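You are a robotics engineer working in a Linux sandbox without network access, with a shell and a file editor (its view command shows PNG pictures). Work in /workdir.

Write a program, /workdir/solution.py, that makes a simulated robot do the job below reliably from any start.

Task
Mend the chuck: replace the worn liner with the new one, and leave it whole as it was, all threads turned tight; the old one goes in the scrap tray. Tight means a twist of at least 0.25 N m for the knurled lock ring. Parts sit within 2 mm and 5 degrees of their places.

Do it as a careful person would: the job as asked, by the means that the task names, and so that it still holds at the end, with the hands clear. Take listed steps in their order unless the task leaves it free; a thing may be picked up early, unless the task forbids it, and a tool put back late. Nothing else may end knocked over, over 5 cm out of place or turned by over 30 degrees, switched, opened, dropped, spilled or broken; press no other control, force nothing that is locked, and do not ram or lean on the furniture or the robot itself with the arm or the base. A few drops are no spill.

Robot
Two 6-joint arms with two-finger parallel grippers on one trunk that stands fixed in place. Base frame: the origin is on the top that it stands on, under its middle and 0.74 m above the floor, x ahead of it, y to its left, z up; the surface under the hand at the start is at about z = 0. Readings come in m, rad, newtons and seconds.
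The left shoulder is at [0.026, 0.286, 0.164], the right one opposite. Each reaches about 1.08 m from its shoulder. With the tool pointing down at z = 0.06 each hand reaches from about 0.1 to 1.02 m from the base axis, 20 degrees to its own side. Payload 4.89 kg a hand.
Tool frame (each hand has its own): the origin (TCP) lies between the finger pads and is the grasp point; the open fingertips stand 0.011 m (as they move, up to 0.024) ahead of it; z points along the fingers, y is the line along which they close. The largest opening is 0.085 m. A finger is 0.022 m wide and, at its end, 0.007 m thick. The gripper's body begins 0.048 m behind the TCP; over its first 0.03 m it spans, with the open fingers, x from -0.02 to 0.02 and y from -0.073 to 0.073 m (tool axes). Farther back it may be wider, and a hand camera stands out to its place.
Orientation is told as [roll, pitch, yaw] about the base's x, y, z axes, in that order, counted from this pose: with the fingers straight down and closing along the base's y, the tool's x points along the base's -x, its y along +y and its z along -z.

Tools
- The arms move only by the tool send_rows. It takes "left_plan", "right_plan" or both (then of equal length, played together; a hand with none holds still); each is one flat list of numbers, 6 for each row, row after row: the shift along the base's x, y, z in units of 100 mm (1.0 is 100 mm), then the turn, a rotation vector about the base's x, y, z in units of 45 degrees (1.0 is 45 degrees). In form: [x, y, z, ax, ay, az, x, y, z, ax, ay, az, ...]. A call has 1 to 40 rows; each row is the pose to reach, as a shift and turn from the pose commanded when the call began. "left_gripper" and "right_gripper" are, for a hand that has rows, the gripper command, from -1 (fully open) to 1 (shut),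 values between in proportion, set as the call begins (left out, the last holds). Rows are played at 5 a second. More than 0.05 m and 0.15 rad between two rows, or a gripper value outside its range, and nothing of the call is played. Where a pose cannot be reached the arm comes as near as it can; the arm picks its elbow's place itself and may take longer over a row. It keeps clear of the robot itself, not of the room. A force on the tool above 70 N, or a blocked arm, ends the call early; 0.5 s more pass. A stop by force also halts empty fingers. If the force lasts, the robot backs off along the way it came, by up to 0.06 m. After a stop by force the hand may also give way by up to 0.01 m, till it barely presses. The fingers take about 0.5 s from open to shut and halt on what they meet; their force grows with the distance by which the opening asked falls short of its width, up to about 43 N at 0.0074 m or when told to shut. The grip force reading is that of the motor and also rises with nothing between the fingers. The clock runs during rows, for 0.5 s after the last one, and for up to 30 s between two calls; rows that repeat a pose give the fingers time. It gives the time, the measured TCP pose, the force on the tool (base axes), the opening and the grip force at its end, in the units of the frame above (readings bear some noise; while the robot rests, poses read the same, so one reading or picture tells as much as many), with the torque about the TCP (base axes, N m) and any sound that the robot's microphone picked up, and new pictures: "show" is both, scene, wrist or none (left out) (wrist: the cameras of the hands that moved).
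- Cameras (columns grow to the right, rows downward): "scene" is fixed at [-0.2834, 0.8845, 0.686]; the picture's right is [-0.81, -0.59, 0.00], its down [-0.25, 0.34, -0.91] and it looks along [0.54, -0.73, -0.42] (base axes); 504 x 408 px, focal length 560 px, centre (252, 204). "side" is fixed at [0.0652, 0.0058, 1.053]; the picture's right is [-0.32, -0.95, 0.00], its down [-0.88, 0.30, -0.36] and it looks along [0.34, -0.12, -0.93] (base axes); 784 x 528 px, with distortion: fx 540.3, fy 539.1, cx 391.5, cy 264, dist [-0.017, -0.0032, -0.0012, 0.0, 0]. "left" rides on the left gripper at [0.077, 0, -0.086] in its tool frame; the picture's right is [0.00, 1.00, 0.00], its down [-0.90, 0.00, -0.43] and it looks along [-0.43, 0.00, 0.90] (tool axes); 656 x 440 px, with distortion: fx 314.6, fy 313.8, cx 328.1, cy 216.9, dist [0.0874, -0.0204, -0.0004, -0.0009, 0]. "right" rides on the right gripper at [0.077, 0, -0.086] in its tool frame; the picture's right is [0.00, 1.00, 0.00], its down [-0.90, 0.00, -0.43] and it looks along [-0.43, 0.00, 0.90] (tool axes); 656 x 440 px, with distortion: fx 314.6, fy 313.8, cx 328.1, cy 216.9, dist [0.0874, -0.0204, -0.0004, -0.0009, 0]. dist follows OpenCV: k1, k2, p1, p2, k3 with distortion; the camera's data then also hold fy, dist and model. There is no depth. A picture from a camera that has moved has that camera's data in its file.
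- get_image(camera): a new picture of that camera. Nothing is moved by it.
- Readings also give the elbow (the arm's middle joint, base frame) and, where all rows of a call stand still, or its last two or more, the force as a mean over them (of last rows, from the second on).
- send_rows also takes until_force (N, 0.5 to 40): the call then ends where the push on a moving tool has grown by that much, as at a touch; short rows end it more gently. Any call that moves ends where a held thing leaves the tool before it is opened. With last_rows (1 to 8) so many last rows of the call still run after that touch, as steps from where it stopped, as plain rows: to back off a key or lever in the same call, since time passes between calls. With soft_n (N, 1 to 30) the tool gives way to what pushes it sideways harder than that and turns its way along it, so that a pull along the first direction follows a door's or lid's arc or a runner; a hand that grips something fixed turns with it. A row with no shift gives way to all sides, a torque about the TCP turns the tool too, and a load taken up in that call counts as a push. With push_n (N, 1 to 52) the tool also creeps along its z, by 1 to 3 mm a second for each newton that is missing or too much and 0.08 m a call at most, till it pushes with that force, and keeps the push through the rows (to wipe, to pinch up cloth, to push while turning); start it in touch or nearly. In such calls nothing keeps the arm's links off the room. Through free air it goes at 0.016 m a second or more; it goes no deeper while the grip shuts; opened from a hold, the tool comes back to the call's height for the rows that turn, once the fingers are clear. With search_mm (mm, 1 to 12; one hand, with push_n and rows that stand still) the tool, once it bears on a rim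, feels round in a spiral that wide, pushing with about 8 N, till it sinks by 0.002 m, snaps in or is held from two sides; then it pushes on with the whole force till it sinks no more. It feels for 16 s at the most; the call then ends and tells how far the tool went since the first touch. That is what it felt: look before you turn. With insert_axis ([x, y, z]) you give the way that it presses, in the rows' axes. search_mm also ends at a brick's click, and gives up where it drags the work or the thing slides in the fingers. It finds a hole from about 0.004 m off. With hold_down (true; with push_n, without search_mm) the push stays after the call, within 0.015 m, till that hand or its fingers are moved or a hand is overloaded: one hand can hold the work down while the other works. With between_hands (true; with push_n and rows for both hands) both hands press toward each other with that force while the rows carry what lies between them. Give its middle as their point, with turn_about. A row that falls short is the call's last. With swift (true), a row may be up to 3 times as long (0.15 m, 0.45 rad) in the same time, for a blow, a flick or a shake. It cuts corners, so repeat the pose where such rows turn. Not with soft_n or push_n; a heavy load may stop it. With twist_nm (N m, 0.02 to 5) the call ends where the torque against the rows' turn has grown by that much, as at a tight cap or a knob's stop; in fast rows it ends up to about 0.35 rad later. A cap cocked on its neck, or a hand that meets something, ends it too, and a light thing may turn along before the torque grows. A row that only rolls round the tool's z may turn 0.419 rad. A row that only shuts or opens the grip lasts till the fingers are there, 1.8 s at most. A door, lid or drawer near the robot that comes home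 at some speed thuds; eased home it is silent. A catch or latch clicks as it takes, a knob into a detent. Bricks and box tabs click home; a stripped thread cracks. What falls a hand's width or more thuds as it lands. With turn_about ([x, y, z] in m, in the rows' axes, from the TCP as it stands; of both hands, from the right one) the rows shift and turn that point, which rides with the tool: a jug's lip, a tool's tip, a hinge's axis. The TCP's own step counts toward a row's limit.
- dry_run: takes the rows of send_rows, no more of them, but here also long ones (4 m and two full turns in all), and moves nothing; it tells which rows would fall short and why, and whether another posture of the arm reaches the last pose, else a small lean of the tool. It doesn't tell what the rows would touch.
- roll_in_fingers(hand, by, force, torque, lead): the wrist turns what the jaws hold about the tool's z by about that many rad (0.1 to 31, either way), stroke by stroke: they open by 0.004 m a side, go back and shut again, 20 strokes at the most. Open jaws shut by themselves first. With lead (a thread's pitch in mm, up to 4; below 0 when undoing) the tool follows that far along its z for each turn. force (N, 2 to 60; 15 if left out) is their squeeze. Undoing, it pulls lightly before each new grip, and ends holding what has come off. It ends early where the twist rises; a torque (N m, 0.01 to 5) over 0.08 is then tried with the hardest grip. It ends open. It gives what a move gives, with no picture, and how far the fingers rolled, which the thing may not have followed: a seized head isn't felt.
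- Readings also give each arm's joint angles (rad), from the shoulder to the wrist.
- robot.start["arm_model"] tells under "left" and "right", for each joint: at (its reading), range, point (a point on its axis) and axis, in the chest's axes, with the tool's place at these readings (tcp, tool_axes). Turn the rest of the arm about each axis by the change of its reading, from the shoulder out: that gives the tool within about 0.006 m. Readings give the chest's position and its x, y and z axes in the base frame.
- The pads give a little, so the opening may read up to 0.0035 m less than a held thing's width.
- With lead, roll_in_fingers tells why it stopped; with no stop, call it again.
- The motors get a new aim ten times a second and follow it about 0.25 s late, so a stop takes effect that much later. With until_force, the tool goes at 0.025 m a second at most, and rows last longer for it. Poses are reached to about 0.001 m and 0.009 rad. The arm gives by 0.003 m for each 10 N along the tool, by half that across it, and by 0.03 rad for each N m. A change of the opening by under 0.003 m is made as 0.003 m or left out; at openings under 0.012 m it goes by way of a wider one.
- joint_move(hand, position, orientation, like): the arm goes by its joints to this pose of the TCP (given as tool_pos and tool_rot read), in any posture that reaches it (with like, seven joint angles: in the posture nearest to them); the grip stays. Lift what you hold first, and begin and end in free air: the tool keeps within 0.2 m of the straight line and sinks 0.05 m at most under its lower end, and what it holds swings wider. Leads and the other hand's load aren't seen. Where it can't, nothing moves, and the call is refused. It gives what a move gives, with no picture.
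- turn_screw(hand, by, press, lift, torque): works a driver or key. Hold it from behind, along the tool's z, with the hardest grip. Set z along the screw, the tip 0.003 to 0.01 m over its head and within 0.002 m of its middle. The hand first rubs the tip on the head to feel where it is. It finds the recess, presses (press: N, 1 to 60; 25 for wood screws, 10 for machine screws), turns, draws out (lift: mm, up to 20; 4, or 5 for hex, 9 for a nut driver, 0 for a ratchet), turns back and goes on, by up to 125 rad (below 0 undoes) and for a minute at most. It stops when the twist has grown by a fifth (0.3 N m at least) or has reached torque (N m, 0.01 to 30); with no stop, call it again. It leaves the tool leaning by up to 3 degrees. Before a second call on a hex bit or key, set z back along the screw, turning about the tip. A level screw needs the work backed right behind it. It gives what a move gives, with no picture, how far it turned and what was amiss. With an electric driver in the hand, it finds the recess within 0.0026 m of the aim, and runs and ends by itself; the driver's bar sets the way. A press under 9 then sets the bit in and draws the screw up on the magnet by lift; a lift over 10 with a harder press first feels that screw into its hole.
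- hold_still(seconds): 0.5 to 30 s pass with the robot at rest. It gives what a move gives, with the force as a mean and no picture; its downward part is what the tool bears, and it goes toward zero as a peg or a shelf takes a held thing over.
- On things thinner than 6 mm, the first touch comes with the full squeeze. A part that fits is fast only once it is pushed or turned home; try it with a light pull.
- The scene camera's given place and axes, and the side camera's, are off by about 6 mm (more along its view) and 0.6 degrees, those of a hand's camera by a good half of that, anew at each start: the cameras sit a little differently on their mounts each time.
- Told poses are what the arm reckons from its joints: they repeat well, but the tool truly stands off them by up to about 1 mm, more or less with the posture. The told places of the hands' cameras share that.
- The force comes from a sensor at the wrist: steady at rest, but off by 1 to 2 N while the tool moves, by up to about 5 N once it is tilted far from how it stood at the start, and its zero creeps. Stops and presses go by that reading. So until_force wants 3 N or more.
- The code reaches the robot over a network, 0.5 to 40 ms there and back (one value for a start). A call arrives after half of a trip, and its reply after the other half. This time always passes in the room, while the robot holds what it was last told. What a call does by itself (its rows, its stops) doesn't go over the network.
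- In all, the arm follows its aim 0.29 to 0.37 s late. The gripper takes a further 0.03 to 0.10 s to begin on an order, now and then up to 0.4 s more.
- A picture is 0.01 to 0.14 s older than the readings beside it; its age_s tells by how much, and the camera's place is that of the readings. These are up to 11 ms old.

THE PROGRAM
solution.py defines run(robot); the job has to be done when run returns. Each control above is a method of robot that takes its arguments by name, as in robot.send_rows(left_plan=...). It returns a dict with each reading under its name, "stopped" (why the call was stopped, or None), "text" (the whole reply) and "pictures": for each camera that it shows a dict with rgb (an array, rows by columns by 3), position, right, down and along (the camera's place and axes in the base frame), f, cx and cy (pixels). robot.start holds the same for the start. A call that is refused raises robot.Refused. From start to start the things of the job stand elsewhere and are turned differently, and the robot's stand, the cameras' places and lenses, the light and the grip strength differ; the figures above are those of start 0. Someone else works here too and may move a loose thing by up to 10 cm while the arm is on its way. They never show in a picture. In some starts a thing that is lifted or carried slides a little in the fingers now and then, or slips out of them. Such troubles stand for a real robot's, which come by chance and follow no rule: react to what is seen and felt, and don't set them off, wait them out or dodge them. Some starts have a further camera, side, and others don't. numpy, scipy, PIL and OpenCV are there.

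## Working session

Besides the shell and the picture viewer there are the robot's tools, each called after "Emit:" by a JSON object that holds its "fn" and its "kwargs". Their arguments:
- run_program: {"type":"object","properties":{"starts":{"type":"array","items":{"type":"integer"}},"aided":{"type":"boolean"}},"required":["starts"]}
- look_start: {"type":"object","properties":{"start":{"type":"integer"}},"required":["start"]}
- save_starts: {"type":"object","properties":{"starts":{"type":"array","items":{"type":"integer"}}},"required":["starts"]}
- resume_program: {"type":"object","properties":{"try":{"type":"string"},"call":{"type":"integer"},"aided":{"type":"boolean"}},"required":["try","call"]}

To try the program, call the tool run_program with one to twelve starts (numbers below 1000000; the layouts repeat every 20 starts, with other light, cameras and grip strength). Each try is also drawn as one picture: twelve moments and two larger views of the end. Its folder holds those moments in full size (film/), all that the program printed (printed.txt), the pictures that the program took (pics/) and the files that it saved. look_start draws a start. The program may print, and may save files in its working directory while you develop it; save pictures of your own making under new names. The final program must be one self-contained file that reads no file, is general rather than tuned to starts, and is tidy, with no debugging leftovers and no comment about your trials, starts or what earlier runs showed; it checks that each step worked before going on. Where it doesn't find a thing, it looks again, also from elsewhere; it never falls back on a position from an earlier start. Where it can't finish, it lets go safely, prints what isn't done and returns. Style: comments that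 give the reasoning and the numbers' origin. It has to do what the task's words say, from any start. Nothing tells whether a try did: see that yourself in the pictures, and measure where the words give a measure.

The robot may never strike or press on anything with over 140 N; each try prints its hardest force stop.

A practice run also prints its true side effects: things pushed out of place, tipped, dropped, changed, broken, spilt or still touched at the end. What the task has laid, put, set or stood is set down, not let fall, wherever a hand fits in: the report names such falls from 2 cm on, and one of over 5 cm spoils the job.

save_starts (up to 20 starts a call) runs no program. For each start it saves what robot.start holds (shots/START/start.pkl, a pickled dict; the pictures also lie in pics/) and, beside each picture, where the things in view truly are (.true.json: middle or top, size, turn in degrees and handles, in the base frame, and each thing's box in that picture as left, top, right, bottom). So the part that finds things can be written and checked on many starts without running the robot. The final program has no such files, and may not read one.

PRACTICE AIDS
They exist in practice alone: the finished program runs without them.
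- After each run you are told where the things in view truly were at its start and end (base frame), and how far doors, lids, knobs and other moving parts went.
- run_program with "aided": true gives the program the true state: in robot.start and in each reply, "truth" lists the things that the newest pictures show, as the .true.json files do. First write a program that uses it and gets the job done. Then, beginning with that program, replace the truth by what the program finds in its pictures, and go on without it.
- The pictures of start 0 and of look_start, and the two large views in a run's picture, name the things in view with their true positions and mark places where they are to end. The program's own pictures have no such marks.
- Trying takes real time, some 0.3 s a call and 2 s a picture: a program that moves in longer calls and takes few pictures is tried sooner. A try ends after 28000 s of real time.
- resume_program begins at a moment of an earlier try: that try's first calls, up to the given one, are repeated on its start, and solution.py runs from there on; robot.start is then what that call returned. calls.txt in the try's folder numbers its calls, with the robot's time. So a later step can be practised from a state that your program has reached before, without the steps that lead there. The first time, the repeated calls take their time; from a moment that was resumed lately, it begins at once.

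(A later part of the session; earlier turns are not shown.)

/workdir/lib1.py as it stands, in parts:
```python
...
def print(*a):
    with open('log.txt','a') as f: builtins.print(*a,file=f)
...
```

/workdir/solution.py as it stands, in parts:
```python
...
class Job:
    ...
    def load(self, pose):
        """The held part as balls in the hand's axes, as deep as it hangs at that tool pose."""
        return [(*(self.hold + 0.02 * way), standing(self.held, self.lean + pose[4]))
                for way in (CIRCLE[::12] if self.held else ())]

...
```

View /workdir/runs/083_start86/film.png

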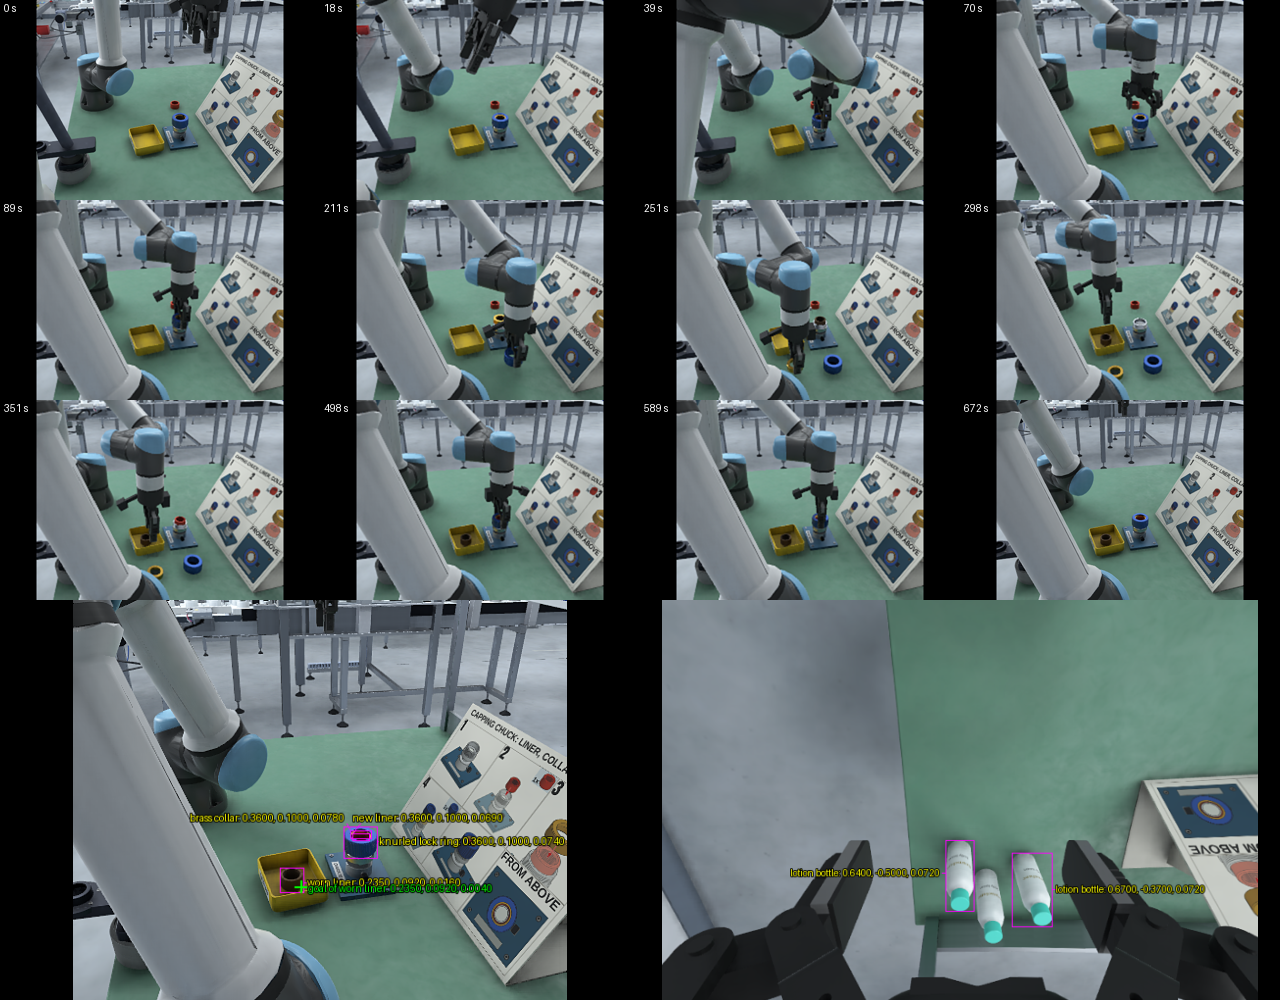

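```bash
cd /workdir; cat > probe1.py <<'E'

def run(robot):
    print(robot.start['stopped'])
    print(robot.start['text'][:900])
E
cat sol.py probe1.py > solution.py
```

```text
(no output)
```

Emit:
{"fn": "resume_program", "kwargs": {"try": "083_start86", "call": 288}}

```text
start 86: the program ran to its end; ended at 622 s after 0 calls; force stops 1, the hardest at 70 N; side effects: ck ring is still touched; picture: runs/084_start86/film.png
truly, at the start (base frame, m): new liner middle [0.399, 0.313, 0.012], turned -147.0 degrees; brass collar middle [0.36, 0.1, 0.079], turned -90.0 degrees; knurled lock ring middle [0.36, 0.1, 0.075], turned -90.0 degrees; worn liner middle [0.36, 0.1, 0.07], turned -90.0 degrees; scrap tray top [0.235, 0.092, 0.004], turned -83.0 degrees; leaflet middle [0.576, 0.032, 0.133], turned -87.0 degrees; scrap tray middle [0.235, 0.092, 0.018], turned -83.0 degrees
truly, at the end (base frame, m): new liner middle [0.36, 0.1, 0.069], turned -147.0 degrees; brass collar middle [0.36, 0.1, 0.078], turned -90.0 degrees; knurled lock ring middle [0.36, 0.1, 0.074], turned 83.0 degrees; worn liner middle [0.235, 0.092, 0.016], turned -90.0 degrees; scrap tray top [0.235, 0.092, 0.004], turned -83.0 degrees; scrap tray middle [0.235, 0.092, 0.018], turned -83.0 degrees; leaflet middle [0.576, 0.032, 0.133], turned -87.0 degrees; lotion bottle middle [0.64, -0.5, 0.072], turned -82.0 degrees; lotion bottle middle [0.67, -0.37, 0.072], turned -110.0 degrees
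the force on the tool passed its limit at 70 N (the readings are from after the stop); the commanded pose is now the measured one
t: 622.1
left_tool_pos: [0.3607, 0.0994, 0.0829]
left_tool_rot: [-0.003, -0.004, -0.902]
left_contact_force: [0.6, 0.2, -0.1]
left_torque: [-0.01, 0.06, 0.01]
left_gripper_width: 0.0568
left_grasp_force: 0.1
left_joint angles: [0.504, 0.065, 0.0, 2.243, 2.309, 1.567, -0.396]
left_elbow: [0.081, 0.4009, 0.5881]
right_tool_pos: [0.3797, -0.4993, 0.3798]
right_tool_rot: [0.004, 0.0, -0.002]
right_contact_force: [-0.1, 0.9, -0.2]
right_torque: [-0.13, -0.02, 0.0]
right_gripper_width: 0.0853
right_grasp_force: 0.0
right_joint angles: [-0.665, -0.447, 0.0, 1.826, 1.377, 1.569, -0.661]
right_elbow: [-0.0802, -0.301, 0.5471]
chest position: [0.0001, -0.0, 0.1639]
chest axes: [[1.0, 0.0, 0.0], [0.0, 1.0, 0.0], [0.0, 0.0, 1.0]]
stops so far: 1, the hardest at 70 N
stopped: the force on the tool passed its limit at 70 N (the readings are from after the stop); the commanded pose is now the measured
```

```bash
cd /workdir; cp final_v2.py solution.py; cmp solution.py runs/083_start95/solution.py && echo restored
```

```text
restored
```

```bash
cd /workdir; python - <<'E'
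import json,glob,re,numpy as np
# Picture numbers count the calls, so the calls between two pictures show how each grasp went on.
for s in range(84,96):
    r='runs/083_start%d'%s
    calls=[l.split() for l in open(r+'/calls.txt') if l.strip()]
    times=[float(c[1]) for c in calls if c[3]=='get_image']
    fs=[f for f in sorted(glob.glob(r+'/pics/*.json')) if not f.split('/')[-1].startswith('000')]
    out=[]
    for f,t in zip(fs,times):
        d=json.load(open(f)); p=np.array(d['position']); R=np.column_stack([d['right'],d['down'],d['along']])
        M=np.array([[0,1,0],[-0.90,0,-0.43],[-0.43,0,0.90]]).T
        T=R@np.linalg.inv(M); tcp=p-T@np.array([0.077,0,-0.086])
        if tcp[2]<0.048: out.append('%ds(%.2f,%.2f)'%(t,tcp[0],tcp[1]))
    print(s,len(out),' '.join(out))
E
cmp solution.py runs/083_start95/solution.py && echo "same file as tried"; grep -n -i "open(\|pickle\|truth\|debug\|trial\|imwrite" solution.py
```

```text
84 10 204s(0.36,0.25) 252s(0.18,0.13) 269s(0.22,0.05) 289s(0.23,0.07) 305s(0.23,0.06) 350s(0.32,-0.07) 375s(0.22,0.25) 400s(0.27,0.26) 437s(0.22,0.07) 470s(0.36,0.25)
85 8 200s(0.27,0.16) 240s(0.35,-0.25) 299s(0.19,-0.20) 336s(-0.01,0.19) 352s(0.32,0.35) 370s(0.33,0.36) 420s(0.35,-0.26) 527s(0.21,0.17)
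86 6 216s(0.36,-0.05) 253s(0.24,-0.06) 293s(0.24,0.09) 318s(0.40,0.31) 357s(0.24,-0.06) 397s(0.36,-0.05)
87 6 212s(0.31,-0.06) 251s(0.38,0.22) 296s(0.17,-0.06) 322s(0.06,0.15) 363s(0.38,0.22) 384s(0.38,0.23)
88 6 207s(0.33,0.21) 247s(0.43,0.27) 302s(0.37,-0.16) 337s(0.23,0.15) 386s(0.43,0.27) 422s(0.33,0.21)
89 6 202s(0.22,0.04) 240s(0.36,0.25) 292s(0.42,-0.12) 326s(0.25,0.18) 363s(0.36,0.26) 399s(0.22,0.05)
90 6 211s(0.34,0.29) 254s(0.46,0.32) 323s(0.27,-0.07) 346s(0.17,-0.02) 386s(0.46,0.32) 427s(0.34,0.29)
91 8 202s(0.35,0.30) 247s(0.46,0.29) 292s(0.13,-0.10) 319s(0.19,0.26) 333s(0.32,0.42) 349s(0.31,0.42) 389s(0.46,0.30) 434s(0.35,0.30)
92 6 207s(0.23,0.04) 248s(0.44,0.37) 302s(0.31,-0.12) 338s(0.37,0.28) 377s(0.44,0.37) 417s(0.23,0.04)
93 7 209s(0.45,0.17) 268s(0.33,-0.06) 313s(0.18,-0.05) 338s(0.05,0.18) 377s(0.33,-0.05) 397s(0.33,-0.06) 442s(0.45,0.17)
94 6 205s(0.34,0.25) 243s(0.22,0.06) 286s(0.29,-0.09) 311s(0.20,0.20) 349s(0.22,0.06) 385s(0.34,0.26)
95 6 208s(0.36,0.20) 247s(0.22,0.07) 289s(0.27,-0.09) 313s(0.23,0.19) 350s(0.22,0.07) 386s(0.36,0.20)
same file as tried
```

View /workdir/runs/083_start95/film.png

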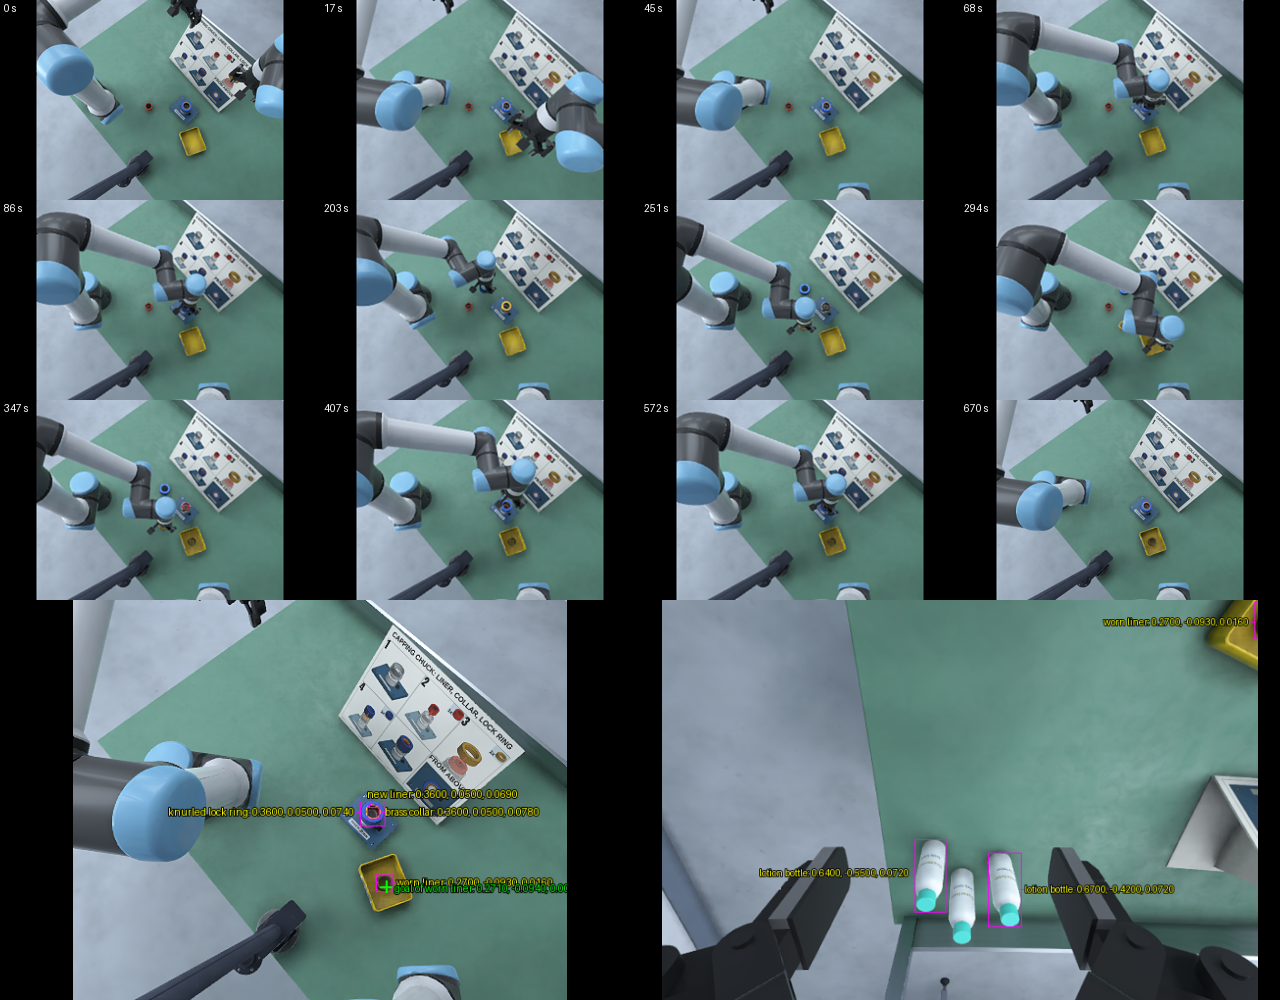

